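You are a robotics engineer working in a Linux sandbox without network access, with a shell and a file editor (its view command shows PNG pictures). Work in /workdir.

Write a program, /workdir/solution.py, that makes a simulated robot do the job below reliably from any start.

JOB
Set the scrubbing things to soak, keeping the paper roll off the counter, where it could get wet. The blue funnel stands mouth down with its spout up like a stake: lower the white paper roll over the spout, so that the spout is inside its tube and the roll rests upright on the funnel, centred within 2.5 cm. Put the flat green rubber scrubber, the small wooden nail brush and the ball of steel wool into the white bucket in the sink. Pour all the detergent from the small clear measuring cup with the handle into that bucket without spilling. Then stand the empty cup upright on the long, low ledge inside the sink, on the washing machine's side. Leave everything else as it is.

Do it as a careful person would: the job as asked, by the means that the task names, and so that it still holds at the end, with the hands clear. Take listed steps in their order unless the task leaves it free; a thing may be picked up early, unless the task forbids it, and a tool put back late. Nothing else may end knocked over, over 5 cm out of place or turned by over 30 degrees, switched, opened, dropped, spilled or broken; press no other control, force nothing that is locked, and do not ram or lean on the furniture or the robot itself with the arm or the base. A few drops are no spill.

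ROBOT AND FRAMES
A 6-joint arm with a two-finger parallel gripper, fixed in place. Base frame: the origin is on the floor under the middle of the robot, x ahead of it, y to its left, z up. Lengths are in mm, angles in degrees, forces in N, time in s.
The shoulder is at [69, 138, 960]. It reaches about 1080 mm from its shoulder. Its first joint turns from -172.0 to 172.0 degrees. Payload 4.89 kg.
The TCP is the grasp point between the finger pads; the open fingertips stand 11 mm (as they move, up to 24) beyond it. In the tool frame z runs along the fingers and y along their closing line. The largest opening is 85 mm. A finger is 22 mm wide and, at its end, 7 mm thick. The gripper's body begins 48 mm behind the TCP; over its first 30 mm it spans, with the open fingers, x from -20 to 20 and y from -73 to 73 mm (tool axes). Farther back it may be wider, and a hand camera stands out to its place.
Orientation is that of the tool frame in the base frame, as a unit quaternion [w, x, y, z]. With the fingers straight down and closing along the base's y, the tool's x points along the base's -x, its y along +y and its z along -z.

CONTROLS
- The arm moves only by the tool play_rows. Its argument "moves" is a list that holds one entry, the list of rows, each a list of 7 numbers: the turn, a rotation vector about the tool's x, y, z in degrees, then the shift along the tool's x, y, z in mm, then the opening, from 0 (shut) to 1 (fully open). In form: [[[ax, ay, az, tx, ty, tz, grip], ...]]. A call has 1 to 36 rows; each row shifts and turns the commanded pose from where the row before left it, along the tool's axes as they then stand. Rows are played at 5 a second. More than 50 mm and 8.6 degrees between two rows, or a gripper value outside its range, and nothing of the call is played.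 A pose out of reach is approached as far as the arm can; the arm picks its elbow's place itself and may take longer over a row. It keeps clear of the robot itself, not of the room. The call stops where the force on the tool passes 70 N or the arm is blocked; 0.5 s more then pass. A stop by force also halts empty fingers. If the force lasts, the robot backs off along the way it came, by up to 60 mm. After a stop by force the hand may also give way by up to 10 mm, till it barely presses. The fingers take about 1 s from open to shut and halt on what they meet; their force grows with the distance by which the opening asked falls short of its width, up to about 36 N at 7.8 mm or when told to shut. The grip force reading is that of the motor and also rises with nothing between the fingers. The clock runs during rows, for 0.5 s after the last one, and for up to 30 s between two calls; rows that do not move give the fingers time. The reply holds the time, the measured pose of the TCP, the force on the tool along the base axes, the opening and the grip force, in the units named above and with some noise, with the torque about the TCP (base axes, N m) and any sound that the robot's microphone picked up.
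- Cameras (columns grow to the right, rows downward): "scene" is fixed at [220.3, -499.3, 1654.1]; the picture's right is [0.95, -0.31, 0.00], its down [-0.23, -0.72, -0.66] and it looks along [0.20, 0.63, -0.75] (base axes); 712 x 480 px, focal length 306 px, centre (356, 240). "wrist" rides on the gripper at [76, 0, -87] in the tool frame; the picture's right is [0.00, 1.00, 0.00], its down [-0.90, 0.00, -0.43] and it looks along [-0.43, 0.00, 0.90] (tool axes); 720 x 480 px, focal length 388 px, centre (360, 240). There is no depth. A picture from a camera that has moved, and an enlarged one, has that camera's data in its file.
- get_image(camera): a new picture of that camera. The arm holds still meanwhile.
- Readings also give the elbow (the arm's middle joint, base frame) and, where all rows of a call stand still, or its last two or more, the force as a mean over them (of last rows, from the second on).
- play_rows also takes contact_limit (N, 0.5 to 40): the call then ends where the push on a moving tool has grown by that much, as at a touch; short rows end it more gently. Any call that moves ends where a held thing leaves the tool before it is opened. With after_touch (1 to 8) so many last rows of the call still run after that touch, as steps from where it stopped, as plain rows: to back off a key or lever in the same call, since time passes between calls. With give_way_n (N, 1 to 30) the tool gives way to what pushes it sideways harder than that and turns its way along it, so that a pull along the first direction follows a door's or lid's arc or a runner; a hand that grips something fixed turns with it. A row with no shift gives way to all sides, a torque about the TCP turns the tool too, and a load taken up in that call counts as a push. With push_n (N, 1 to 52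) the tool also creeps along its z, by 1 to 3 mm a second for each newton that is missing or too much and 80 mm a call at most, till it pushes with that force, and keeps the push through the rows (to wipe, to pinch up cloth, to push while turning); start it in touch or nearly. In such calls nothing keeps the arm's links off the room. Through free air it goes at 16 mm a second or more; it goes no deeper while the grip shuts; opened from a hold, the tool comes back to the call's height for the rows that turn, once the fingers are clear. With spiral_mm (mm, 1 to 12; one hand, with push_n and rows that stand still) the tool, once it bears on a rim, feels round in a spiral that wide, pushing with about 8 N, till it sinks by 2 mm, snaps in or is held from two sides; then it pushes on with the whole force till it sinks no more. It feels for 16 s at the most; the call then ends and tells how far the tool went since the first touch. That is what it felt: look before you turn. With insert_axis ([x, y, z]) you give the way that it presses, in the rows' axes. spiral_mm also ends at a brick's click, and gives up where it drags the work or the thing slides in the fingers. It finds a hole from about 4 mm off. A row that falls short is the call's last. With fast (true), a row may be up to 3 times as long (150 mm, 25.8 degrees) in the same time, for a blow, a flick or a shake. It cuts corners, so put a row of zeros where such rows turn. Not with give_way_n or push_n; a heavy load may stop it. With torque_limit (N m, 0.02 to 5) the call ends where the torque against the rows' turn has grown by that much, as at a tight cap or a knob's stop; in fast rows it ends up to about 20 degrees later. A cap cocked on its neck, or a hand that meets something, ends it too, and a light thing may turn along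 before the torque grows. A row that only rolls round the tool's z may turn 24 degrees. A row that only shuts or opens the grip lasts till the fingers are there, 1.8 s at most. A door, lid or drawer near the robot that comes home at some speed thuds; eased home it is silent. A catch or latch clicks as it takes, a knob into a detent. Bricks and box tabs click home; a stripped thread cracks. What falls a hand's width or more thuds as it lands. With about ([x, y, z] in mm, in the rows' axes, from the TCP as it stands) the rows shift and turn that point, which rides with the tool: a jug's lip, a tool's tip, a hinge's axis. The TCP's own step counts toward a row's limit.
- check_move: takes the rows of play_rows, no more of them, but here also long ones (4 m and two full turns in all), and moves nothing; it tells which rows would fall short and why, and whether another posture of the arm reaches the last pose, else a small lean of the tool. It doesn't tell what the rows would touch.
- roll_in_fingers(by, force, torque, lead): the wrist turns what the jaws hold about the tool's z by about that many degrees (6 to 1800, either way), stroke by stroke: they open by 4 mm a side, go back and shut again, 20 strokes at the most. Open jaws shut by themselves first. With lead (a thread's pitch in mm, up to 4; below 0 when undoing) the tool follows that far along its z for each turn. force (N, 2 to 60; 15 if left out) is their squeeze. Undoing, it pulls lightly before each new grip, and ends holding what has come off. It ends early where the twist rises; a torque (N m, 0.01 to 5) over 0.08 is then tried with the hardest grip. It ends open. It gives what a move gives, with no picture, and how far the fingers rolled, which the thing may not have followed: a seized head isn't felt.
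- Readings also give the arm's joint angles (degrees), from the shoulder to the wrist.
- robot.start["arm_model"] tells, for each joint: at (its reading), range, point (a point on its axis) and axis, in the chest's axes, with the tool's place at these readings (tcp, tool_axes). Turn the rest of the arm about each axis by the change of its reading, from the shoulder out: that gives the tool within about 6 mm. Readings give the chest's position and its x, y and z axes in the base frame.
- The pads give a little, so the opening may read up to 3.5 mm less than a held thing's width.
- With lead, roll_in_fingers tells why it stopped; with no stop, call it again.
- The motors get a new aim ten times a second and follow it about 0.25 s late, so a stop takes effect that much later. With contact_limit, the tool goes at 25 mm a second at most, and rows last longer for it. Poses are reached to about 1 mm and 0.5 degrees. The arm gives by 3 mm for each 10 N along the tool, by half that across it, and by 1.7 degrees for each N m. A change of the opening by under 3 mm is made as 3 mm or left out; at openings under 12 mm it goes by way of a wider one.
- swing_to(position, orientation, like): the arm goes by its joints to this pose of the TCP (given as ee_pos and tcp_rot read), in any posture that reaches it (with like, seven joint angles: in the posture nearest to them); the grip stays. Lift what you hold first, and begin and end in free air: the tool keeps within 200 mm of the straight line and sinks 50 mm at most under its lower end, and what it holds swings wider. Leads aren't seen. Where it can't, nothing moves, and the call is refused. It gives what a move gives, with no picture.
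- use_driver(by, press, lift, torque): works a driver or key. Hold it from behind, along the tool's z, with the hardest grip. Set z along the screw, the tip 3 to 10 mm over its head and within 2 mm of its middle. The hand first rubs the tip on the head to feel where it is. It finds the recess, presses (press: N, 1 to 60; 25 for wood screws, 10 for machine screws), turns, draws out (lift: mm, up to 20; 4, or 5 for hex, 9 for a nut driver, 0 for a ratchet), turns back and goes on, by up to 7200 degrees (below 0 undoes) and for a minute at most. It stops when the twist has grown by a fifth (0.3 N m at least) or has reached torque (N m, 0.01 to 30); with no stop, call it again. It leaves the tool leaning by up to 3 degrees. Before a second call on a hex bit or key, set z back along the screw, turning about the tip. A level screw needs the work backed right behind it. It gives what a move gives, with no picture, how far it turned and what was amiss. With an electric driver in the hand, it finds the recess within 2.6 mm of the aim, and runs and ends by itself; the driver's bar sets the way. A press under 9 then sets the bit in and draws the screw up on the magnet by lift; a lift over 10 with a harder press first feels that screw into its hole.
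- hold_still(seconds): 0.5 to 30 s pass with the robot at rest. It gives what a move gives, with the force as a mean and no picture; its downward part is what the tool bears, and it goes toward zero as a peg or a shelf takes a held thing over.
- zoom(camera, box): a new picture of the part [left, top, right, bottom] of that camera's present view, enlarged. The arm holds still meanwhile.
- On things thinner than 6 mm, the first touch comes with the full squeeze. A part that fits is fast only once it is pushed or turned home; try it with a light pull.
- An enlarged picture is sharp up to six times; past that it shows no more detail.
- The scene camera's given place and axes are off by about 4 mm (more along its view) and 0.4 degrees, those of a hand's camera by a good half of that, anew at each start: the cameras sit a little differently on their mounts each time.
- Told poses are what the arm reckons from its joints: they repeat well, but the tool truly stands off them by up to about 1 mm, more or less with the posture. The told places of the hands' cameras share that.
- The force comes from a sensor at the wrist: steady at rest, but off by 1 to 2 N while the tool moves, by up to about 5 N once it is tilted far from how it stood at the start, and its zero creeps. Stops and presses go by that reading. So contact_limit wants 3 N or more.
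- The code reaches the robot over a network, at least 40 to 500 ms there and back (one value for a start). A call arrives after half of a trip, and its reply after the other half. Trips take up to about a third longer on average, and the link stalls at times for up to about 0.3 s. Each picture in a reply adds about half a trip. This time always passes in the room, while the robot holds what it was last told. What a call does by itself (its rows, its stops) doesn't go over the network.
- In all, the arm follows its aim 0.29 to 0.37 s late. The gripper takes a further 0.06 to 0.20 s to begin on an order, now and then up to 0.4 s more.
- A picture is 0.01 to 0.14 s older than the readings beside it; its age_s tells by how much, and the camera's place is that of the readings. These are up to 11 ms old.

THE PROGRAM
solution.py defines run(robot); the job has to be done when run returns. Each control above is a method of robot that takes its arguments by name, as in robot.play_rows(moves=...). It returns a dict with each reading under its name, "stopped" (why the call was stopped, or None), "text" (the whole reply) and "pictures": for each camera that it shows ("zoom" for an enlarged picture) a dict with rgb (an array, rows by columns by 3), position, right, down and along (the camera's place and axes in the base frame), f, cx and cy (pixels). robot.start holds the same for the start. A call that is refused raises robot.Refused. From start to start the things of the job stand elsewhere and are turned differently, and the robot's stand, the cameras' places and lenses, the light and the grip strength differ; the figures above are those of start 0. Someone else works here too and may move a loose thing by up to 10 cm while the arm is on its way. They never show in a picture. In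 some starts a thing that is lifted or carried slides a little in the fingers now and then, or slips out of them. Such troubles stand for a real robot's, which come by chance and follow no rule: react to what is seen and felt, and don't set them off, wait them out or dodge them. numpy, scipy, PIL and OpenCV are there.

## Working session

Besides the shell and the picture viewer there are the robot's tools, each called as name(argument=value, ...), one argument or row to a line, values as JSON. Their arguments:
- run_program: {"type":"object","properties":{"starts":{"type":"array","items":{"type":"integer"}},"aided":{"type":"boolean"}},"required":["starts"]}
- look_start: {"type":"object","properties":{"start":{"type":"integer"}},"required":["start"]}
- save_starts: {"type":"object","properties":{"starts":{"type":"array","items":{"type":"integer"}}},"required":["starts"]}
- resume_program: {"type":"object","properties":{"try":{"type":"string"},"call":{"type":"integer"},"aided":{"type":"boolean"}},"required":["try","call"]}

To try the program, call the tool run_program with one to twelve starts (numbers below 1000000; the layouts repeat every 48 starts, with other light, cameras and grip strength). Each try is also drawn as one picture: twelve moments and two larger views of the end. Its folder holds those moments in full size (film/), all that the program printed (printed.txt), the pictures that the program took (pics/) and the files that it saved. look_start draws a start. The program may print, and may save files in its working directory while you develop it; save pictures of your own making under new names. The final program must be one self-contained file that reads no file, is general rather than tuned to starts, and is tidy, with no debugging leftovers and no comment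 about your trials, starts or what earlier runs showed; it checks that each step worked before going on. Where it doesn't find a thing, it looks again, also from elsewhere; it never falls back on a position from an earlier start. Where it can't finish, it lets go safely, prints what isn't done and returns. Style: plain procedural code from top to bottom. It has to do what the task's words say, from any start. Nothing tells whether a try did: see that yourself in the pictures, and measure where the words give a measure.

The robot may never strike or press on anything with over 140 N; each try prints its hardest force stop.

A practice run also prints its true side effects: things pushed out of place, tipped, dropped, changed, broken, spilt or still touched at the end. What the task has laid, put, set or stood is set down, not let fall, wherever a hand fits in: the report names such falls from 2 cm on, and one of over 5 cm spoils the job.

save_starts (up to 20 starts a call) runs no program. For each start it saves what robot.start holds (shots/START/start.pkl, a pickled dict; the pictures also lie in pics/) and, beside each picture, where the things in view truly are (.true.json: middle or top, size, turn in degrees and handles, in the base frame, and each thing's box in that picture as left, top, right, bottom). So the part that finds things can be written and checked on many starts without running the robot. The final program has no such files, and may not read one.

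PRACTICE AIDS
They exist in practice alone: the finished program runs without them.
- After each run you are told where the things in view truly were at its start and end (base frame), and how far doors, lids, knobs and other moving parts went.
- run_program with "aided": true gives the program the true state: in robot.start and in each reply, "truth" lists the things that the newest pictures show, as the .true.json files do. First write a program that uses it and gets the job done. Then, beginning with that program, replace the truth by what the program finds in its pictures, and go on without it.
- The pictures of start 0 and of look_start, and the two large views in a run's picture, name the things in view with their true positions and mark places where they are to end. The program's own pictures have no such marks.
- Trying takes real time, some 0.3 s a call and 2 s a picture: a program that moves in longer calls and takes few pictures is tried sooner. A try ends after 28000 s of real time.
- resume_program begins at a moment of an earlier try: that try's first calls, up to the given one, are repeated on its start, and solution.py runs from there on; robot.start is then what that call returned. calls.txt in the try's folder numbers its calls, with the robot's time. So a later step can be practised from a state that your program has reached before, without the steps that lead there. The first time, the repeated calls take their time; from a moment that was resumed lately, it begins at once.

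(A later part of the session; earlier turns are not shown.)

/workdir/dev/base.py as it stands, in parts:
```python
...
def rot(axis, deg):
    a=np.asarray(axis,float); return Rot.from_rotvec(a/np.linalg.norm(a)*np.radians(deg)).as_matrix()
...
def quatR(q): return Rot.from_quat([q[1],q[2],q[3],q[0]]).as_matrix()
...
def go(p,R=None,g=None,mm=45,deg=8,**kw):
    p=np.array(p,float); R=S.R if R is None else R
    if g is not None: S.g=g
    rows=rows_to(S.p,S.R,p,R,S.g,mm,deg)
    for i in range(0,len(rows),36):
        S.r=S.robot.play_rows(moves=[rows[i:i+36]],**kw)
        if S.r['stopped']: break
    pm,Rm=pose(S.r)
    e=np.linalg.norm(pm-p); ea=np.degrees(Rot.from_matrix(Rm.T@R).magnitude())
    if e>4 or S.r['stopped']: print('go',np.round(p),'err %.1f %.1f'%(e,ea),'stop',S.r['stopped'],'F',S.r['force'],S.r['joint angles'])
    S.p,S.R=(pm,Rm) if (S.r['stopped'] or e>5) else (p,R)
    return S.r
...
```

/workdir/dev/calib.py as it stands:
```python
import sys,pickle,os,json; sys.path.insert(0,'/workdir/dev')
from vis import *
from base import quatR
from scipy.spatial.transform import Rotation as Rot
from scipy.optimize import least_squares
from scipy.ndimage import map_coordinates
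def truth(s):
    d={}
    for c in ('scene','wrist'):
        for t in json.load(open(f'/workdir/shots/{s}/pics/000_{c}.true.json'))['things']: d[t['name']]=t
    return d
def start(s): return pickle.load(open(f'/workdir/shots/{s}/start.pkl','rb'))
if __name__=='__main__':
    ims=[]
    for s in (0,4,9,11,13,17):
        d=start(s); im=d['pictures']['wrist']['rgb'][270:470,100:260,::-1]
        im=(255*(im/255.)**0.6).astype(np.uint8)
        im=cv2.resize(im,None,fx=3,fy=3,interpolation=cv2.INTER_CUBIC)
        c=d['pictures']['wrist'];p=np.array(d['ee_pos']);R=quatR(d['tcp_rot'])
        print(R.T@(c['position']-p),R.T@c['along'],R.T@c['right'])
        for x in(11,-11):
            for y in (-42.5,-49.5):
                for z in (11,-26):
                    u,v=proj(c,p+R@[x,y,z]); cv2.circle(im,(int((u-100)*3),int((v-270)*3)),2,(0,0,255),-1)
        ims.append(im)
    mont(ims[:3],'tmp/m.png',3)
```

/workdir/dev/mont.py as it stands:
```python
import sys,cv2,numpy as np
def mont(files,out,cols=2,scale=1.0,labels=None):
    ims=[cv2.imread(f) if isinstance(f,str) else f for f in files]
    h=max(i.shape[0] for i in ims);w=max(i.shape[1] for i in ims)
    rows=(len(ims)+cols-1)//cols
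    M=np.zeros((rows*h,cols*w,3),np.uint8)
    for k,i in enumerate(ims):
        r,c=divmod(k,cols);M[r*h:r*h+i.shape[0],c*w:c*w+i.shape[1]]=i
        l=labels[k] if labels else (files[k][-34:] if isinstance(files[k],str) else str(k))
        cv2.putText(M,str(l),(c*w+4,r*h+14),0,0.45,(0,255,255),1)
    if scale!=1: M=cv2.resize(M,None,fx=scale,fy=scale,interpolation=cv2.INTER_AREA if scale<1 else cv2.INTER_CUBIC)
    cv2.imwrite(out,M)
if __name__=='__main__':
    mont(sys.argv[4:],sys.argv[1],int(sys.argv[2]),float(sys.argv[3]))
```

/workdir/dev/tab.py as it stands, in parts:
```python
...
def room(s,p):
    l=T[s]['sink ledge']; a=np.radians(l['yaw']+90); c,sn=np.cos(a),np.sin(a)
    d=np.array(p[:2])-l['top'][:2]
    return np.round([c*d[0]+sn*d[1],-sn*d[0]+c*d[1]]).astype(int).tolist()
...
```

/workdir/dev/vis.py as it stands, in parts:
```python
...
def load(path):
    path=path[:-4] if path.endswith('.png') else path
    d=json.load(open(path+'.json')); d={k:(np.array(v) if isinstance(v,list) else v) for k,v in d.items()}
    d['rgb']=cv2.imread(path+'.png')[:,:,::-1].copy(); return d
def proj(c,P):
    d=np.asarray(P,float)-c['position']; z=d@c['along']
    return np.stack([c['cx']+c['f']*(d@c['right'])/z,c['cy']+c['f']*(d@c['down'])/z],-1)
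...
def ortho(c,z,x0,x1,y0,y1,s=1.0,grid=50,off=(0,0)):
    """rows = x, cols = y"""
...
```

View /workdir/tmp/m.png

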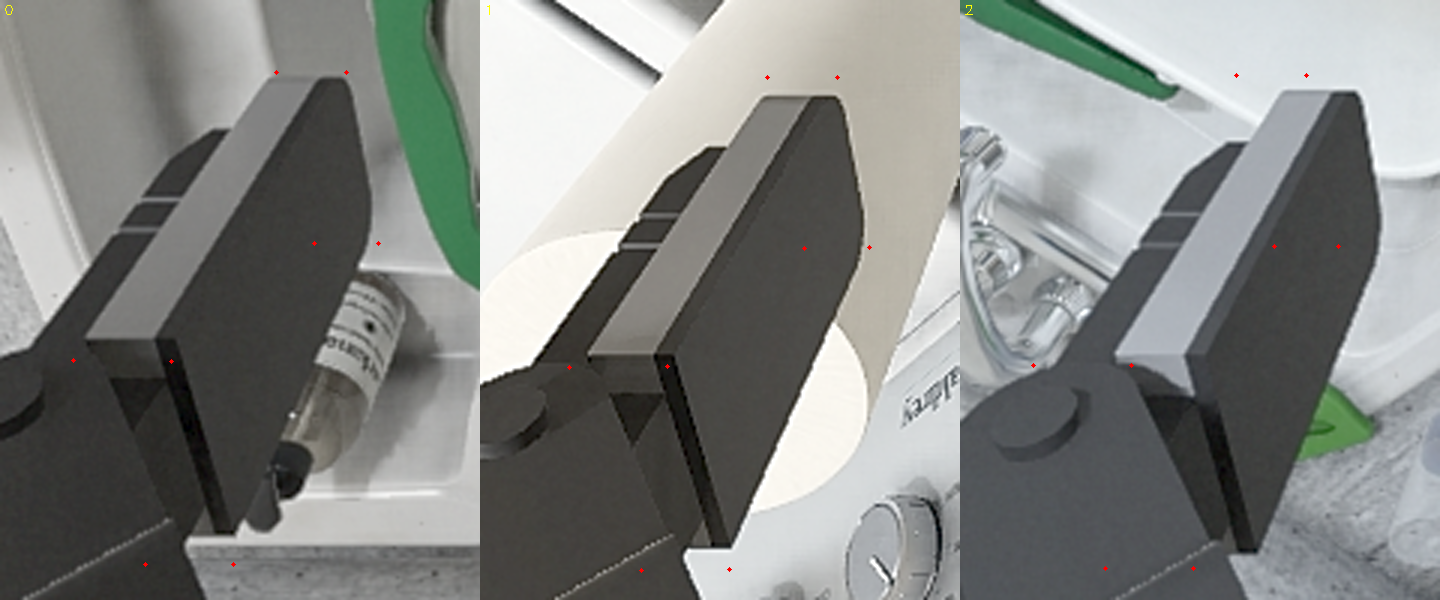

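```bash
cd /workdir; head -5 runs/007_start0/calls.txt | cut -c1-200; cat > dev/calib2.py <<'E'
from calib import *
from scipy.ndimage import gaussian_filter
np.set_printoptions(suppress=True,precision=2,linewidth=150)
def edges(g):
    a,yi,yo,zt,zb,yb=g
    E=[((a,yi+1.5,zt),(a,yo-1.5,zt),(0,0,1)),((a-3,yi,zt),(-a+4,yi,zt),(0,-1,0)),((-a,yb,zt-5),(-a,yb,zb+3),(0,-1,0)),((a,yo,zt-1.5),(a,yo,zt-6),(0,1,0)),((-a,yi+.7,zb),(-a,yi+3,zb),(0,0,-1))]
    P=[];T=[];N=[]
    for s in (-1,1):
        for p,q,n in E:
            for t in np.linspace(0,1,6):
                m=np.array([1,s,1.]);P.append(m*(np.array(p)*(1-t)+np.array(q)*t));T.append(m*(np.array(q)-p));N.append(m*n)
    return np.array(P),np.array(T),np.array(N)
def cam_tool(d):
    c=d['pictures']['wrist'];p=np.array(d['ee_pos']);R=quatR(d['tcp_rot'])
    return dict(c,position=R.T@(c['position']-p),**{k:R.T@c[k] for k in('right','down','along')})
def corr(c,x):
    A=np.stack([c['right'],c['down'],c['along']],1); B=A@Rot.from_rotvec(np.radians(x[3:])).as_matrix()
    return dict(c,position=c['position']+A@x[:3],right=B[:,0],down=B[:,1],along=B[:,2])
def search(c,P,T,N,reach):
    uv=proj(c,P);t=proj(c,P+T*.01)-uv;t/=np.linalg.norm(t,axis=1)[:,None];n=t[:,::-1]*[1,-1]
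    n*=np.sign(((proj(c,P+N*.1)-uv)*n).sum(1))[:,None]
    s=np.arange(-reach,reach+.01,.25);q=uv[:,None]+s[None,:,None]*n[:,None]
    g=gaussian_filter(c['rgb'].astype(float).mean(2),0.7)
    v=map_coordinates(g,[q[...,1]-.5,q[...,0]-.5],order=1);dv=v[:,4:]-v[:,:-4];k=dv.argmax(1)
    return uv+s[2:-2][k][:,None]*n,n,dv.max(1)>8
SIG=np.array([2.2]*3+[.22]*3)
def fit(c,g):
    P,T,N=edges(g)
    gr=gaussian_filter(np.log(c['rgb'].astype(float).mean(2)+10),1.5);gy,gx=np.gradient(gr)
    uv=proj(c,P);t=proj(c,P+T*.01)-uv;t/=np.linalg.norm(t,axis=1)[:,None];n=t[:,::-1]*[1,-1];n*=np.sign(((proj(c,P+N*.1)-uv)*n).sum(1))[:,None]
    best=-1e9
    for dz in np.arange(-6,6.1,1.5):
      for dx in np.arange(-7,7.1,.5):
        for dy in np.arange(-7,7.1,.5):
            q=np.round(proj(dict(c,position=c['position']+dx*c['right']+dy*c['down']+dz*c['along']),P)-.5).astype(int).clip(0,[719,479])
            sc=np.clip(gx[q[:,1],q[:,0]]*n[:,0]+gy[q[:,1],q[:,0]]*n[:,1],-.1,.15).sum()
            if sc>best:best=sc;x=np.array([dx,dy,dz,0,0,0.])
    for reach in (5,3,2):
        tg,n,ok=search(corr(c,x),P,T,N,reach)
        f=lambda x:np.r_[(((proj(corr(c,x),P)-tg)*n).sum(1)*ok)/.7,x/SIG]
        x=least_squares(f,x,loss='soft_l1').x
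    return x,tg,n,ok
if __name__=='__main__':
    g=np.array([11,42.5,49.5,11,-25,42.5]);C=[cam_tool(start(s)) for s in range(36)]
    for it in range(2):
        F=[fit(c,g) for c in C]
        def f(v):
            P=edges(v[:6])[0];r=[]
            for i,(c,(x,tg,n,ok)) in enumerate(zip(C,F)):
                x=v[6+6*i:12+6*i];r+=[((proj(corr(c,x),P)-tg)*n).sum(1)*ok/.7,x/SIG]
            return np.concatenate(r+[(v[:6]-[11,42.5,49.5,11,-25,42.5])/[1,.3,1,1,2,1]])
        v=least_squares(f,np.r_[g,np.concatenate([x[0] for x in F])],loss='soft_l1',max_nfev=15).x;g=v[:6];Xs=v[6:].reshape(-1,6)
        print(g,Xs.mean(0),Xs.std(0))
    P=edges(g)[0];R=np.array([((proj(corr(c,x),P)-tg)*n).sum(1) for c,x,(_,tg,n,ok) in zip(C,Xs,F)])
    print(np.median(R,0).reshape(10,6));print(np.median(abs(R),1));print(Xs[:8])
    pickle.dump((g,Xs),open('/workdir/tmp/calib.pkl','wb'))
E
cd dev; time python3 calib2.py
```

```text
1 2.1 s play_rows
2 3.5 s play_rows
3 3.6 s zoom
4 6.8 s play_rows
5 6.8 s zoom
[  9.77  42.1   49.93  10.32 -26.65  41.97] [-0.64 -0.37  0.09  0.    0.02 -0.03] [1.67 1.4  2.84 0.48 0.25 0.2 ]
[  9.85  41.8   49.92   9.71 -26.5   42.08] [-0.54 -0.46  0.05  0.01 -0.01 -0.01] [1.8  1.34 2.81 0.13 0.12 0.15]
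[[ 0.08  0.11  0.11 -0.43 -0.42 -0.42]
 [ 0.04  0.06  0.15 -0.08 -0.08  0.12]
 [ 0.02  0.03 -0.01  0.03  0.03 -0.18]
 [ 0.2   0.15  0.2   0.25  0.29  0.28]
 [ 0.06  0.07 -0.   -0.07 -0.07  0.02]
 [-0.    0.07  0.34 -0.02 -0.   -0.02]
 [-0.09 -0.12 -0.17 -0.06  0.01  0.14]
 [ 0.1   0.02  0.04  0.02 -0.03 -0.04]
 [ 0.06 -0.1   0.02 -0.09 -0.01 -0.03]
 [ 0.03  0.03  0.01 -0.    0.01  0.02]]
[0.16 0.19 0.15 0.17 0.15 0.19 0.24 0.21 0.16 0.2  0.13 0.12 0.3  0.12 0.22 0.25 0.21 0.13 0.1  0.12 0.28 0.17 0.22 0.12 0.26 0.18 0.23 0.15 0.19
 0.32 0.14 0.2  0.13 0.29 0.14 0.14]
[[ 0.61  0.99 -1.69 -0.    0.09  0.03]
 [-0.59 -1.07 -1.7  -0.06  0.05  0.14]
 [ 0.96  0.41  0.57  0.05  0.13  0.07]
 [-1.4  -0.21  0.21 -0.12 -0.12  0.03]
 [ 1.54 -0.86 -3.84  0.02 -0.08 -0.12]
 [-1.18 -2.32  0.1   0.03 -0.27  0.01]
 [-1.25 -1.41 -4.35 -0.02 -0.13  0.04]
 [-0.06  0.29  4.47 -0.16 -0.08 -0.28]]
real	0m25.220s
user	0m28.910s
sys	0m0.292s
```

```bash
cd /workdir/dev; cat > avg.py <<'E'
from calib2 import *
from base import rot,Z
g,Xs=pickle.load(open('/workdir/tmp/calib.pkl','rb'))
def roomcam(s):
    d=start(s);l=truth(s)['sink ledge'];c=corr(d['pictures']['wrist'],Xs[s]);A=rot(Z,l['yaw']+90);o=np.array([*l['top'][:2],0])
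    return dict(c,position=A.T@(c['position']-o),**{k:A.T@c[k] for k in('right','down','along')})
if __name__=='__main__':
    st=[]
    fm=np.zeros((480,720),np.uint8);cv2.fillPoly(fm,[np.array([[0,390],[100,370],[175,285],[240,285],[240,360],[180,480],[0,480]])],1);fm|=fm[:,::-1]
    for s in range(36):
        c=roomcam(s);im=c['rgb'].astype(np.float32);im=im/np.percentile(im,90,axis=(0,1))*220;im[fm>0]=np.nan;im[:2]=im[-2:]=np.nan;im[:,:2]=im[:,-2:]=np.nan
        o=ortho(dict(c,rgb=im),926,-270,400,-240,720,1.5,grid=0);o[o==0]=np.nan;st.append(o.astype(np.float16))
    M=np.zeros(st[0].shape,np.float32)
    for r in range(0,M.shape[0],50): M[r:r+50]=np.nanmedian(np.array([o[r:r+50] for o in st],np.float32),0)
    M=np.nan_to_num(M).clip(0,255).astype(np.uint8);cv2.imwrite('/workdir/tmp/avg.png',M)
    G=gaussian_filter(M.mean(2),1)
    def ey(x,y0,y1,sg):
        r=G[int((x+270)*1.5),int((y0+240)*1.5):int((y1+240)*1.5)];return round(y0+(np.argmax(sg*np.diff(r))+.5)/1.5,1)
    def ex(y,x0,x1,sg):
        r=G[int((x0+270)*1.5):int((x1+270)*1.5),int((y+240)*1.5)];return round(x0+(np.argmax(sg*np.diff(r))+.5)/1.5,1)
    xs=range(-190,340,40)
    print('outer -y',[(x,ey(x,-90,-30,1)) for x in xs]);print('outer +y',[(x,ey(x,500,560,-1)) for x in xs])
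    print('inner -y',[(x,ey(x,-56,-10,-1)) for x in xs]);print('inner +y',[(x,ey(x,470,520,1)) for x in xs])
    ys=range(0,500,80)
    print('front',[(y,ex(y,-220,-190,1)) for y in ys]);print('front in',[(y,ex(y,-180,-150,-1)) for y in ys]);print('back',[(y,ex(y,330,370,-1)) for y in ys]);print('counter',[(y,ex(y,-260,-230,1)) for y in ys])
    print('counter end',[(x,ey(x,-236,-200,1)) for x in xs])
    cv2.imwrite('/workdir/tmp/m.png',cv2.resize(M,None,fx=.66,fy=.66,interpolation=cv2.INTER_AREA))
E
python3 avg.py 2>/dev/null | sed 's/np.float64//g'
```

```text
outer -y [(-190, (-47.0)), (-150, (-55.7)), (-110, (-62.3)), (-70, (-69.7)), (-30, (-72.3)), (10, (-74.3)), (50, (-73.7)), (90, (-77.0)), (130, (-74.3)), (170, (-72.3)), (210, (-69.0)), (250, (-65.0)), (290, (-59.0)), (330, (-51.7))]
outer +y [(-190, (520.3)), (-150, (529.0)), (-110, (535.7)), (-70, (539.7)), (-30, (543.0)), (10, (546.3)), (50, (548.3)), (90, (547.7)), (130, (547.0)), (170, (545.0)), (210, (541.0)), (250, (535.7)), (290, (509.7)), (330, (549.0))]
inner -y [(-190, (-54.3)), (-150, (-20.3)), (-110, (-27.0)), (-70, (-33.0)), (-30, (-36.3)), (10, (-39.0)), (50, (-39.7)), (90, (-39.7)), (130, (-38.3)), (170, (-35.7)), (210, (-31.0)), (250, (-23.7)), (290, (-16.3)), (330, (-32.3))]
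inner +y [(-190, (491.0)), (-150, (489.7)), (-110, (519.0)), (-70, (502.3)), (-30, (513.0)), (10, (515.0)), (50, (511.0)), (90, (476.3)), (130, (509.7)), (170, (502.3)), (210, (490.3)), (250, (493.0)), (290, (516.3)), (330, (495.0))]
front [(0, (-205.0)), (80, (-206.3)), (160, (-207.0)), (240, (-207.7)), (320, (-209.0)), (400, (-209.0)), (480, (-209.7))]
front in [(0, (-165.0)), (80, (-165.0)), (160, (-166.3)), (240, (-166.3)), (320, (-167.0)), (400, (-167.7)), (480, (-167.0))]
back [(0, (353.7)), (80, (351.7)), (160, (352.3)), (240, (353.7)), (320, (353.0)), (400, (337.7)), (480, (353.7))]
counter [(0, (-253.7)), (80, (-248.3)), (160, (-253.0)), (240, (-249.0)), (320, (-251.7)), (400, (-251.0)), (480, (-256.3))]
counter end [(-190, (-226.3)), (-150, (-225.7)), (-110, (-222.3)), (-70, (-222.3)), (-30, (-225.0)), (10, (-223.0)), (50, (-216.3)), (90, (-221.7)), (130, (-220.3)), (170, (-219.0)), (210, (-222.3)), (250, (-223.7)), (290, (-214.3)), (330, (-202.3))]
```

View /workdir/tmp/m.png

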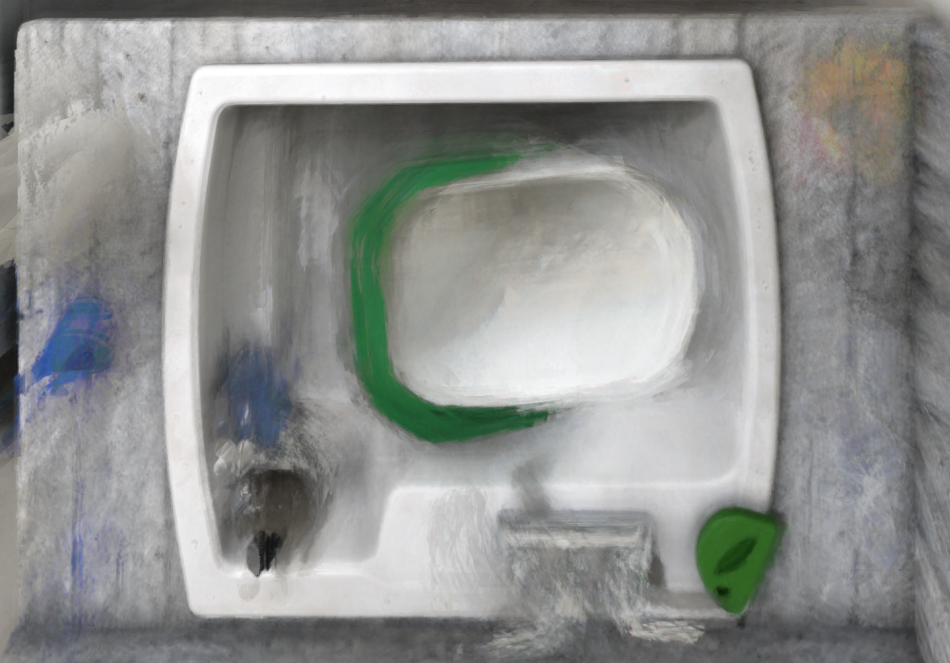

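```bash
cd /workdir/dev; cat > t1.py <<'E'
from calib2 import *
g,Xs=pickle.load(open('/workdir/tmp/calib.pkl','rb'))
L=lambda p:corr(load('/workdir/runs/'+p),Xs[0])
O=(600,-208)
ims=[ortho(L('005_start0/pics/025_zoom'),940,220,350,430,560,4,10,O),ortho(L('005_start0/pics/024_wrist'),1000,220,350,370,500,4,10,O),
ortho(L('005_start0/pics/018_zoom'),1000,42,172,563,693,4,10,O)]
mont(ims,'/workdir/tmp/m.png',3)
for p in ('005_start0/pics/025_zoom','004_start0/pics/013_zoom'):
    o=ortho(L(p),938,220,350,430,560,4,0,O).astype(float)
    m=((o[...,1]>1.3*o[...,0])&(o[...,1]>1.3*o[...,2])).astype(np.uint8)
    c=max(cv2.findContours(m,0,1)[0],key=cv2.contourArea);h=cv2.approxPolyDP(cv2.convexHull(c),2.5,True)[:,0,::-1]/4+[220,430]
    print(h.round(0).astype(int).tolist())
    print([(a,round(float(np.ptp(h@[np.cos(np.radians(a)),np.sin(np.radians(a))])),1)) for a in range(0,180,5)])
E
python3 t1.py
```

```text
[[236, 500], [237, 511], [244, 536], [247, 540], [252, 542], [326, 509], [332, 503], [334, 501], [334, 497], [328, 486], [321, 478], [314, 473], [304, 468], [290, 463], [276, 461], [266, 463], [258, 466], [245, 475], [241, 480], [238, 486], [236, 492]]
[(0, 98.0), (5, 97.9), (10, 97.6), (15, 96.5), (20, 95.2), (25, 93.3), (30, 91.0), (35, 88.3), (40, 85.1), (45, 81.7), (50, 77.9), (55, 74.2), (60, 71.1), (65, 67.6), (70, 69.2), (75, 72.4), (80, 75.1), (85, 78.1), (90, 80.5), (95, 82.3), (100, 84.2), (105, 86.1), (110, 87.6), (115, 89.6), (120, 91.4), (125, 93.2), (130, 94.9), (135, 96.0), (140, 97.1), (145, 97.6), (150, 97.9), (155, 97.6), (160, 97.4), (165, 96.7), (170, 97.3), (175, 97.9)]
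[[235, 498], [236, 507], [244, 535], [247, 540], [251, 542], [256, 540], [324, 510], [332, 505], [334, 500], [334, 495], [329, 486], [323, 480], [317, 475], [297, 465], [289, 462], [281, 461], [271, 462], [264, 463], [256, 466], [249, 471], [244, 475], [239, 482], [237, 486]]
[(0, 99.0), (5, 98.9), (10, 98.0), (15, 97.4), (20, 96.1), (25, 94.0), (30, 91.9), (35, 89.3), (40, 86.3), (45, 83.1), (50, 79.2), (55, 75.3), (60, 71.6), (65, 68.2), (70, 69.8), (75, 72.6), (80, 75.4), (85, 78.0), (90, 80.5), (95, 82.8), (100, 84.7), (105, 86.4), (110, 87.9), (115, 89.0), (120, 91.1), (125, 93.2), (130, 94.8), (135, 96.2), (140, 97.1), (145, 97.8), (150, 98.1), (155, 98.2), (160, 98.0), (165, 97.1), (170, 97.9), (175, 98.4)]
```

View /workdir/tmp/m.png

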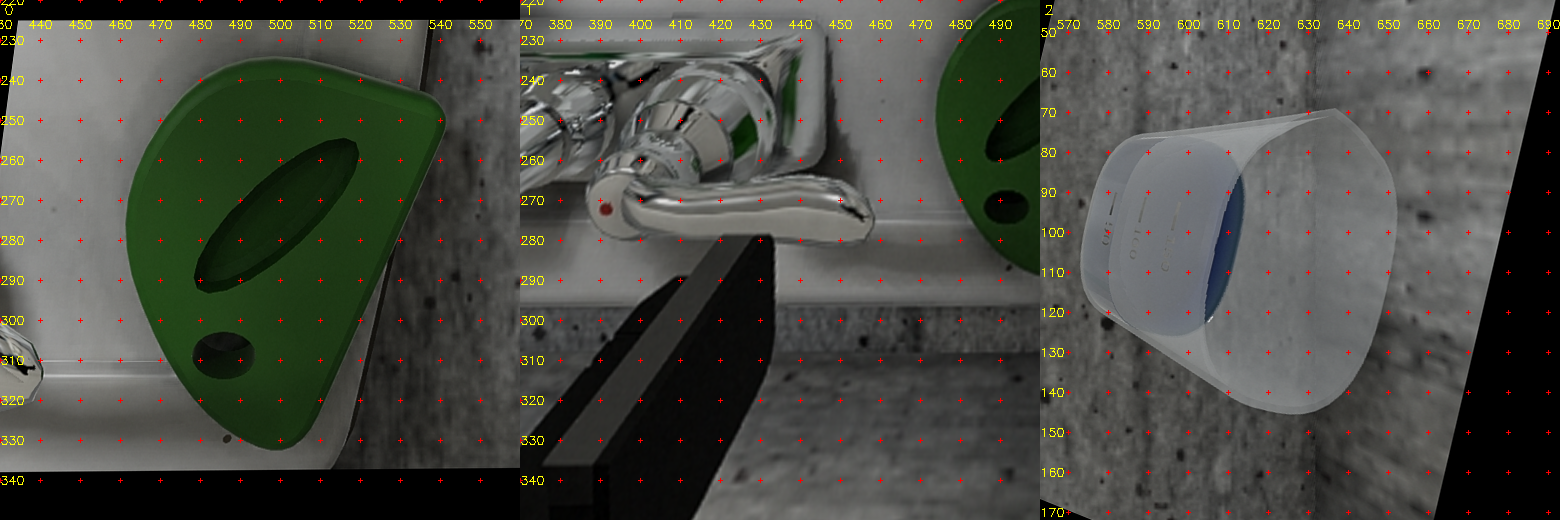

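```bash
mkdir -p /workdir/src; cd /workdir/src; cat > 10_head.py <<'E'
"""Set the scrubbing things to soak, with the paper roll stood on the funnel.

Lengths are in mm, angles in degrees, forces in N; poses are 4x4 matrices. All places are
in the sink's frame, which is found from the pictures: its origin is on the floor under the
middle of the ledge, x points to the back wall, y away from the washing machine, z up.
"""
from itertools import product
from types import SimpleNamespace

import cv2
import numpy as np
from scipy.ndimage import gaussian_filter, map_coordinates
from scipy.optimize import least_squares
from scipy.spatial.transform import Rotation

X, Y, Z = np.eye(3)
S = SimpleNamespace()                      # what is known about the robot and the room


class Trouble(Exception):
    """A step did not work out."""


# ---------------------------------------------------------------- geometry

def turn(axis, degrees):
    """The pose(s) turned about an axis through the origin."""
    vector = np.radians(degrees)[..., None] * np.asarray(axis, float)
    pose = np.broadcast_to(np.eye(4), vector.shape[:-1] + (4, 4)).copy()
    matrices = Rotation.from_rotvec(vector.reshape(-1, 3)).as_matrix()
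    pose[..., :3, :3] = matrices.reshape(vector.shape[:-1] + (3, 3))
    return pose


def shift(x, y=None, z=None):
    """The pose(s) shifted by a vector, or by its three parts."""
    vector = np.asarray(x, float) if y is None else np.stack(np.broadcast_arrays(x, y, z), -1)
    pose = np.broadcast_to(np.eye(4), vector.shape[:-1] + (4, 4)).copy()
    pose[..., :3, 3] = vector
    return pose


def place(pose):
    return pose[..., :3, 3]


def moved(pose, points):
    """Points (M, 3), given in the frame(s) `pose`, in the outer frame."""
    return np.asarray(points, float) @ np.swapaxes(pose[..., :3, :3], -1, -2) + place(pose)[..., None, :]


def inverse(pose):
    return np.linalg.inv(pose)


def norm(vectors):
    return np.sqrt((np.asarray(vectors) ** 2).sum(-1))


def heading(vector):
    return np.degrees(np.arctan2(vector[..., 1], vector[..., 0]))


def tilt(pose):
    """How far the z axis of the pose(s) is from upright."""
    return np.degrees(np.arccos(np.clip(pose[..., 2, 2], -1, 1)))


def grid(*axes):
    """Every combination of the given values, as one flat array for each axis."""
    return [a.ravel() for a in np.meshgrid(*[np.asarray(a, float) for a in axes], indexing="ij")]


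def hand(yaw, lean=0.0, sway=0.0):
    """Fingers down and closing along `yaw`, then leant about that line and swayed across it."""
    return turn(Z, np.asarray(yaw) - 90) @ turn(Y, 180 - np.asarray(lean)) @ turn(X, sway)


def oval(half_x, half_y, z=0.0, count=48):
    """Points round an oval and their outward directions."""
    a = np.linspace(0, 2 * np.pi, count, endpoint=False)
    points = np.stack([half_x * np.cos(a), half_y * np.sin(a), 0 * a + z], 1)
    outward = np.stack([half_y * np.cos(a), half_x * np.sin(a), 0 * a], 1)
    return points, outward / norm(outward)[:, None]


E
cat > 20_arm.py <<'E'
# ---------------------------------------------------------------- the arm

UPPER_ARM, FOREARM, SIDE_STEP, WRIST, HAND = 425.0, 392.0, 134.0, 100.0, 242.0
JOINT_LOW = np.array([-165, -90, 12, -62, 24, -171])
JOINT_HIGH = np.array([165, 108, 158, 268, 156, 171])
OPEN = 85.0


def joints(poses):
    """Elbow-up joint angles for tool poses; NaN where a pose is out of reach."""
    local = inverse(S.arm) @ poses
    x, z = local[..., :3, 0], local[..., :3, 2]
    wrist = place(local) - HAND * z
    with np.errstate(invalid="ignore"):
        pan = np.arctan2(wrist[..., 1], wrist[..., 0]) - np.arcsin(SIDE_STEP / norm(wrist[..., :2]))
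        ahead = np.stack([np.cos(pan), np.sin(pan), 0 * pan], -1)
        swing = np.arccos(np.clip((z * np.cross(Z, ahead)).sum(-1), -1, 1))
        pitch = np.arctan2(-(z * ahead).sum(-1), -z[..., 2])
        link = ahead * np.cos(pitch)[..., None] - Z * np.sin(pitch)[..., None]
        out, up = ((wrist - WRIST * link) * ahead).sum(-1), (wrist - WRIST * link)[..., 2]
        elbow = np.arccos((out ** 2 + up ** 2 - UPPER_ARM ** 2 - FOREARM ** 2) / (2 * UPPER_ARM * FOREARM))
        lift = np.arctan2(out, up) - np.arctan2(FOREARM * np.sin(elbow), UPPER_ARM + FOREARM * np.cos(elbow))
        roll = np.arctan2((x * np.cross(link, z)).sum(-1), -(x * link).sum(-1))
        angles = np.degrees(np.stack([pan, lift, elbow, lift + elbow - pitch, swing, roll], -1))
        angles[~((angles > JOINT_LOW) & (angles < JOINT_HIGH)).all(-1)] = np.nan
    return angles


def reachable(poses):
    return ~np.isnan(joints(poses)[..., 0])


def rod(start, end, radius, count):
    """A row of balls (x, y, z, radius)."""
    return np.c_[np.linspace(start, end, count), np.full(count, radius)]


def tip_reach(opening):
    """How far the fingertips stand beyond the TCP."""
    return np.sqrt(57.0 ** 2 - (opening / 2 - 6) ** 2) - 33


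def hand_balls(opening):
    """Balls that fill the hand in the tool's frame, and the room that each would like to have."""
    h, tip = opening / 2, tip_reach(opening)
    pads = [(x, h + y, tip - z, 0.5) for x in (0, 10.5) for y in (0.5, 7) for z in (0.5, 9, 18)]
    pads += [(5, h + 10.5, tip - z, 2.5) for z in (9, 18, 28)] + [(8, h + 4, tip - 28, 3.5)]
    links = [(8, h + 10, tip - 43, 7), (7, h + 26, tip - 48, 8), (5, 40 + 0.63 * h, -43 - 0.42 * h, 8),
             (5, 54 + 0.26 * h, -62 - 0.52 * h, 8), (13, h + 4, tip - 55, 7), (13, 9 + h / 2, -60, 7),
             (0, 24, -80, 20), (0, 48, -72, 12)]
    quarter = np.array(pads + links)
    wish = np.r_[np.full(len(pads), 4.0), np.full(len(links), 10.0)]
    body = np.array([(0, 0, -67, 20), (0, 0, -122, 42), (0, 0, -155, 41), (80, 0, -97, 22),
                     (52, 0, -115, 12), (-44, 0, -100, 27)])
    balls = np.vstack([quarter * [sx, sy, 1, 1] for sx in (1, -1) for sy in (1, -1)] + [body])
    balls, first = np.unique(balls, axis=0, return_index=True)
    return balls, np.r_[np.tile(wish, 4), np.full(len(body), 14.0)][first]


LINK_BALLS = (np.vstack([rod((0, 138, 200), (0, 138, 425), 58, 4), rod((0, 10, 425), (0, 150, 425), 64, 3)]),
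              rod((0, 7, 60), (0, 7, 392), 42, 11),
              np.vstack([rod((0, -12, 0), (0, 134, 0), 43, 6), rod((-20, 134, 0), (100, 134, 0), 43, 5)]),
              rod((0, 0, -262), (0, 0, -185), 42, 4))


def robot_balls(poses, opening, load):
    """Centres (N, M, 3), radii and wished-for room of balls that fill the arm, hand and load."""
    q = joints(poses)
    upper = S.arm @ turn(Z, q[:, 0]) @ turn(Y, q[:, 1])
    fore = upper @ shift(0, 0, UPPER_ARM) @ turn(Y, q[:, 2])
    wrist = fore @ shift(0, 0, FOREARM) @ turn(Y, -q[:, 3])
    parts = [(pose, balls, np.full(len(balls), 20.0)) for pose, balls in zip((upper, fore, wrist, poses), LINK_BALLS)]
    parts.append((poses, *hand_balls(opening)))
    if load is not None:
        parts.append((poses, load, np.full(len(load), 5.0)))
    centres = np.concatenate([moved(pose, balls[:, :3]) for pose, balls, _ in parts], 1)
    return centres, np.concatenate([b[:, 3] for _, b, _ in parts]), np.concatenate([w for _, _, w in parts])


E
cat > 30_room.py <<'E'
# ---------------------------------------------------------------- the room and the things

COUNTER, SINK_RIM, LEDGE, SINK_FLOOR, BUCKET_FLOOR, BUCKET_RIM = 914.0, 928.0, 828.0, 622.0, 627.0, 878.0
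SINK_MIDDLE = np.array([74.0, 236.3])
ROLL_RADIUS, TUBE_RADIUS, ROLL_HEIGHT = 56.0, 20.3, 230.0
FUNNEL_RADIUS, FUNNEL_HEIGHT = 57.5, 125.0
CUP_HEIGHT, CUP_MOUTH, CUP_FOOT = 86.0, (36.5, 22.5), (32.0, 19.5)
FAR = 3000.0
FIXED_BOXES = np.array([                                     # x, y and z from and to
    (-251, -160, -224, FAR, 0, COUNTER), (-209, -162, -55, 528, 0, SINK_RIM),       # front of the sink
    (-251, FAR, -224, -45, 0, COUNTER), (-251, FAR, 515, FAR, 0, COUNTER),          # counter beside it
    (220, 353, 140, 510, 0, SINK_RIM), (305, 353, -45, 510, 0, SINK_RIM),           # tap deck and back rim
    (340, FAR, -224, FAR, 0, COUNTER), (195, FAR, -224, 150, 0, LEDGE + 3),
    (-251, FAR, -224, 35, 0, LEDGE), (-251, FAR, -224, FAR, 0, SINK_FLOOR),
    (380, FAR, -224, FAR, 0, 1016), (-251, FAR, 688, FAR, 0, 1016),                 # splashbacks
    (400, FAR, -FAR, FAR, 0, FAR), (-FAR, FAR, 708, FAR, 0, FAR),                   # walls
    (33, 95, 673, FAR, 1186, 1246), (24, 104, 698, FAR, 1105, 1240),                # night light and outlet
    (-700, -120, 672, FAR, 1220, FAR),                                              # picture frame
    (-700, FAR, -FAR, -254, 0, 940), (-80, 140, -FAR, -258, 0, 1105),               # washing machine
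    (250, 305, 256, 420, 0, 945)], float)                                           # base of the tap
FIXED_RODS = np.array([                                      # two ends and a radius
    (276, 339, 945, 270, 335, 1008, 16), (270, 335, 1008, 240, 314, 1036, 16),      # spout
    (240, 314, 1036, 180, 274, 1040, 16), (180, 274, 1040, 148, 251, 1014, 18),
    (276, 390, 945, 276, 390, 968, 25), (273, 392, 993, 273, 450, 996, 10),         # tap handles
    (277, 288, 945, 277, 288, 968, 25), (277, 286, 993, 282, 224, 996, 10),
    (162, 19, 830, 162, 19, 935, 22), (190, 19, 830, 190, 19, 935, 22),             # soap bottles
    (176, 19, 935, 170, 19, 975, 24), (251, 53, 830, 246, 53, 968, 36),
    (20, 80, 622, 20, 80, 700, 40)], float)                                         # beaker in the basin
HANDLE_LINE = np.array([(0, -144, 870), (118, -144, 884), (180, -92, 889), (184, 0, 890),
                        (180, 92, 889), (118, 144, 884), (0, 144, 870)], float)     # the bucket's handle

# Each loose thing as a stack of slabs in its own frame (origin under its middle):
# half length, half width, corner radius, bottom, top.
SLABS = {"roll": [(56, 56, 56, 0, ROLL_HEIGHT)],
         "funnel": [(57.5, 57.5, 57.5, 0, 30), (38, 38, 38, 30, 55), (12, 12, 12, 55, FUNNEL_HEIGHT)],
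         "scrubber": [(46, 33, 28, 0, 14)],
         "brush": [(47.5, 18, 10, 0, 34)],
         "wool": [(37, 37, 37, 0, 35)],
         "cup": [(34.5, 21.3, 20, 0, 43), (36.5, 22.5, 21, 43, CUP_HEIGHT)]}


def meet(*distances):
    """Distance to the common part of solids whose faces are square to one another."""
    outside = np.sqrt(sum(np.maximum(d, 0) ** 2 for d in distances))
    return outside + np.minimum(np.maximum.reduce(distances), 0)


def rounded(x, y, half_x, half_y, radius):
    return meet(abs(x) - half_x + radius, abs(y) - half_y + radius) - radius


def rod_distance(points, start, end, radius):
    span = end - start
    along = np.clip((points - start) @ span / (span @ span), 0, 1)
    return norm(points - start - along[:, None] * span) - radius


def room_distance(points, without=()):
    """Distance from points (M, 3) to the nearest surface; below zero inside something."""
    x, y, z = points.T
    side = abs(y - SINK_MIDDLE[1]) + 0.0004 * (x - SINK_MIDDLE[0]) ** 2
    best = meet(np.maximum(275.5 - 0.09 * np.maximum(911 - z, 0) - side, side - 312), abs(x - 72) - 281, z - SINK_RIM)
    for x0, x1, y0, y1, _, z1 in FIXED_BOXES[FIXED_BOXES[:, 4] == 0]:
        best = np.minimum(best, meet(np.maximum(x0 - x, x - x1), np.maximum(y0 - y, y - y1), z - z1))
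    for x0, x1, y0, y1, z0, z1 in FIXED_BOXES[FIXED_BOXES[:, 4] > 0]:
        best = np.minimum(best, meet(np.maximum(x0 - x, x - x1), y0 - y, np.maximum(z0 - z, z - z1)))
    low = np.flatnonzero(z < 1140)
    rods = [(r[:3], r[3:6], r[6]) for r in FIXED_RODS]
    if "bucket" in S.things:
        line = moved(S.things["bucket"], HANDLE_LINE)
        rods += [(a, b, 15) for a, b in zip(line, line[1:])]
        u, v, w = moved(inverse(S.things["bucket"]), points[low]).T
        rise = np.clip((w - BUCKET_FLOOR) / (BUCKET_RIM - BUCKET_FLOOR), 0, 1)
        wall = rounded(u, v, 137 + 42 * rise, 101 + 21 * rise, 50 + 48 * rise)
        shell = np.minimum(meet(abs(wall) - 5, w - BUCKET_RIM - 2), meet(wall, w - BUCKET_FLOOR))
        best[low] = np.minimum(best[low], shell)
    best[low] = np.minimum.reduce([best[low]] + [rod_distance(points[low], *r) for r in rods])
    for name in SLABS.keys() & S.things.keys() - set(without):
        u, v, w = moved(inverse(S.things[name]), points).T
        for half_x, half_y, radius, bottom, top in SLABS[name]:
            best = np.minimum(best, meet(rounded(u, v, half_x, half_y, radius), np.maximum(bottom - w, w - top)))
    return best


def crowding(poses, opening, load=None, without=(), spare=0.0):
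    """For tool poses of any shape: the least gap to the room, and a cost for too little room."""
    flat = poses.reshape(-1, 4, 4)
    gap, cost = np.full(len(flat), -FAR), np.full(len(flat), np.inf)
    usable = np.flatnonzero(reachable(flat))
    for first in range(0, len(usable), 200):
        part = usable[first:first + 200]
        centres, radii, wish = robot_balls(flat[part], opening, load)
        gaps = room_distance(centres.reshape(-1, 3), without).reshape(len(part), -1) - radii
        gap[part] = gaps.min(1)
        want = np.maximum(1 - gaps / (wish + spare), 0) ** 2
        cost[part] = 10 * want.max(1) + 0.2 * want.sum(1)
    return gap.reshape(poses.shape[:-2]), cost.reshape(poses.shape[:-2])


E
cd ../dev; cat > off.py <<'E'
import sys,glob,types,json,pickle,os,time
sys.path.insert(0,'/workdir/dev')
import numpy as np, cv2
from mont import mont
np.set_printoptions(suppress=True,precision=1,linewidth=160)
def source(): return ''.join(open(f).read() for f in sorted(glob.glob('/workdir/src/[0-9]*.py')))
open('/workdir/tmp/sol.py','w').write(source()); sys.path.insert(0,'/workdir/tmp')
from sol import *
import sol
NAMES={'kitchen roll':'roll','funnel':'funnel','silicone scrubber':'scrubber','bucket':'bucket','nail brush':'brush','steel scourer':'wool','measuring cup':'cup'}
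def truth(s):
    d={}
    for c in ('scene','wrist'):
        for t in json.load(open(f'/workdir/shots/{s}/pics/000_{c}.true.json'))['things']: d[t['name']]=t
    return d
def start(s): return pickle.load(open(f'/workdir/shots/{s}/start.pkl','rb'))
def true_sink(s):
    l=truth(s)['sink ledge']; return shift(*l['top'][:2],0)@turn(Z,l['yaw']+90)
def true_things(s):
    K=true_sink(s);out={}
    for n,t in truth(s).items():
        if n in NAMES:
            P=inverse(K)@shift(*t['centre'][:2],0 if n=='bucket' else t['foot_top_z'][0])@turn(Z,t['yaw'])
            if n=='funnel': P=P@shift(-10,0,0)
            if n=='silicone scrubber': P=shift(278,494,928)@turn(Z,156)
            out[NAMES[n]]=P
    return out
def setup(s):
    S.sink=true_sink(s); S.arm=inverse(S.sink)@shift(60,0,960); S.things=true_things(s)
E
cat > t2.py <<'E'
from off import *
import vis
from calib2 import corr
from base import quatR
setup(0)
d=start(0);T=np.eye(4);T[:3,:3]=quatR(d['tcp_rot']);T[:3,3]=d['ee_pos']
print(joints(inverse(S.sink)@T),d['joint angles'])
g,Xs=pickle.load(open('/workdir/tmp/calib.pkl','rb'))
def render(c):
    u,v=np.meshgrid(np.arange(0,c['rgb'].shape[1],1.)+.5,np.arange(0,480,1.)+.5)
    D=c['along']+((u-c['cx'])/c['f'])[...,None]*c['right']+((v-c['cy'])/c['f'])[...,None]*c['down'];D=(D/norm(D)[...,None]).reshape(-1,3)
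    o=c['position']-[600,-208,0];t=np.full(len(D),20.);act=np.arange(len(D))
    for i in range(60):
        dd=room_distance(o+D[act]*t[act,None]);t[act]+=dd;act=act[(dd>.3)&(t[act]<1500)]
    t=t.reshape(u.shape).clip(0,1500);e=abs(cv2.Laplacian(t,cv2.CV_64F))>2.5
    im=c['rgb'][:,:,::-1].copy();im[e]=(0,0,255);return im
ims=[render(corr(vis.load('/workdir/runs/'+p),Xs[0])) for p in('007_start0/pics/030_wrist','007_start0/pics/032_wrist','007_start0/pics/018_wrist')]
out=pickle.load(open('/workdir/runs/007_start0/hand.pkl','rb'))
(p,R),c,q=out[1];T[:3,:3]=R;T[:3,3]=p;C,r,w=robot_balls((inverse(S.sink)@T)[None],85,None);im=c['rgb'][:,:,::-1].copy()
for P,rr in zip(C[0]+[600,-208,0],r):
    u,v=vis.proj(c,P);cv2.circle(im,(int(u),int(v)),int(rr*c['f']/((P-c['position'])@c['along'])),(0,0,255),1)
mont(ims+[im],'/workdir/tmp/m.png',2)
t=time.time();crowding(np.repeat((inverse(S.sink)@T)[None],1000,0),85);print(time.time()-t,len(r))
E
python3 t2.py
```

```text
[ -3.96 -19.09  79.88  60.78  89.77  -3.85] [-3.9, -19.1, 0.0, 79.9, 60.8, 89.8, -3.8]
0.04559159278869629 119
```

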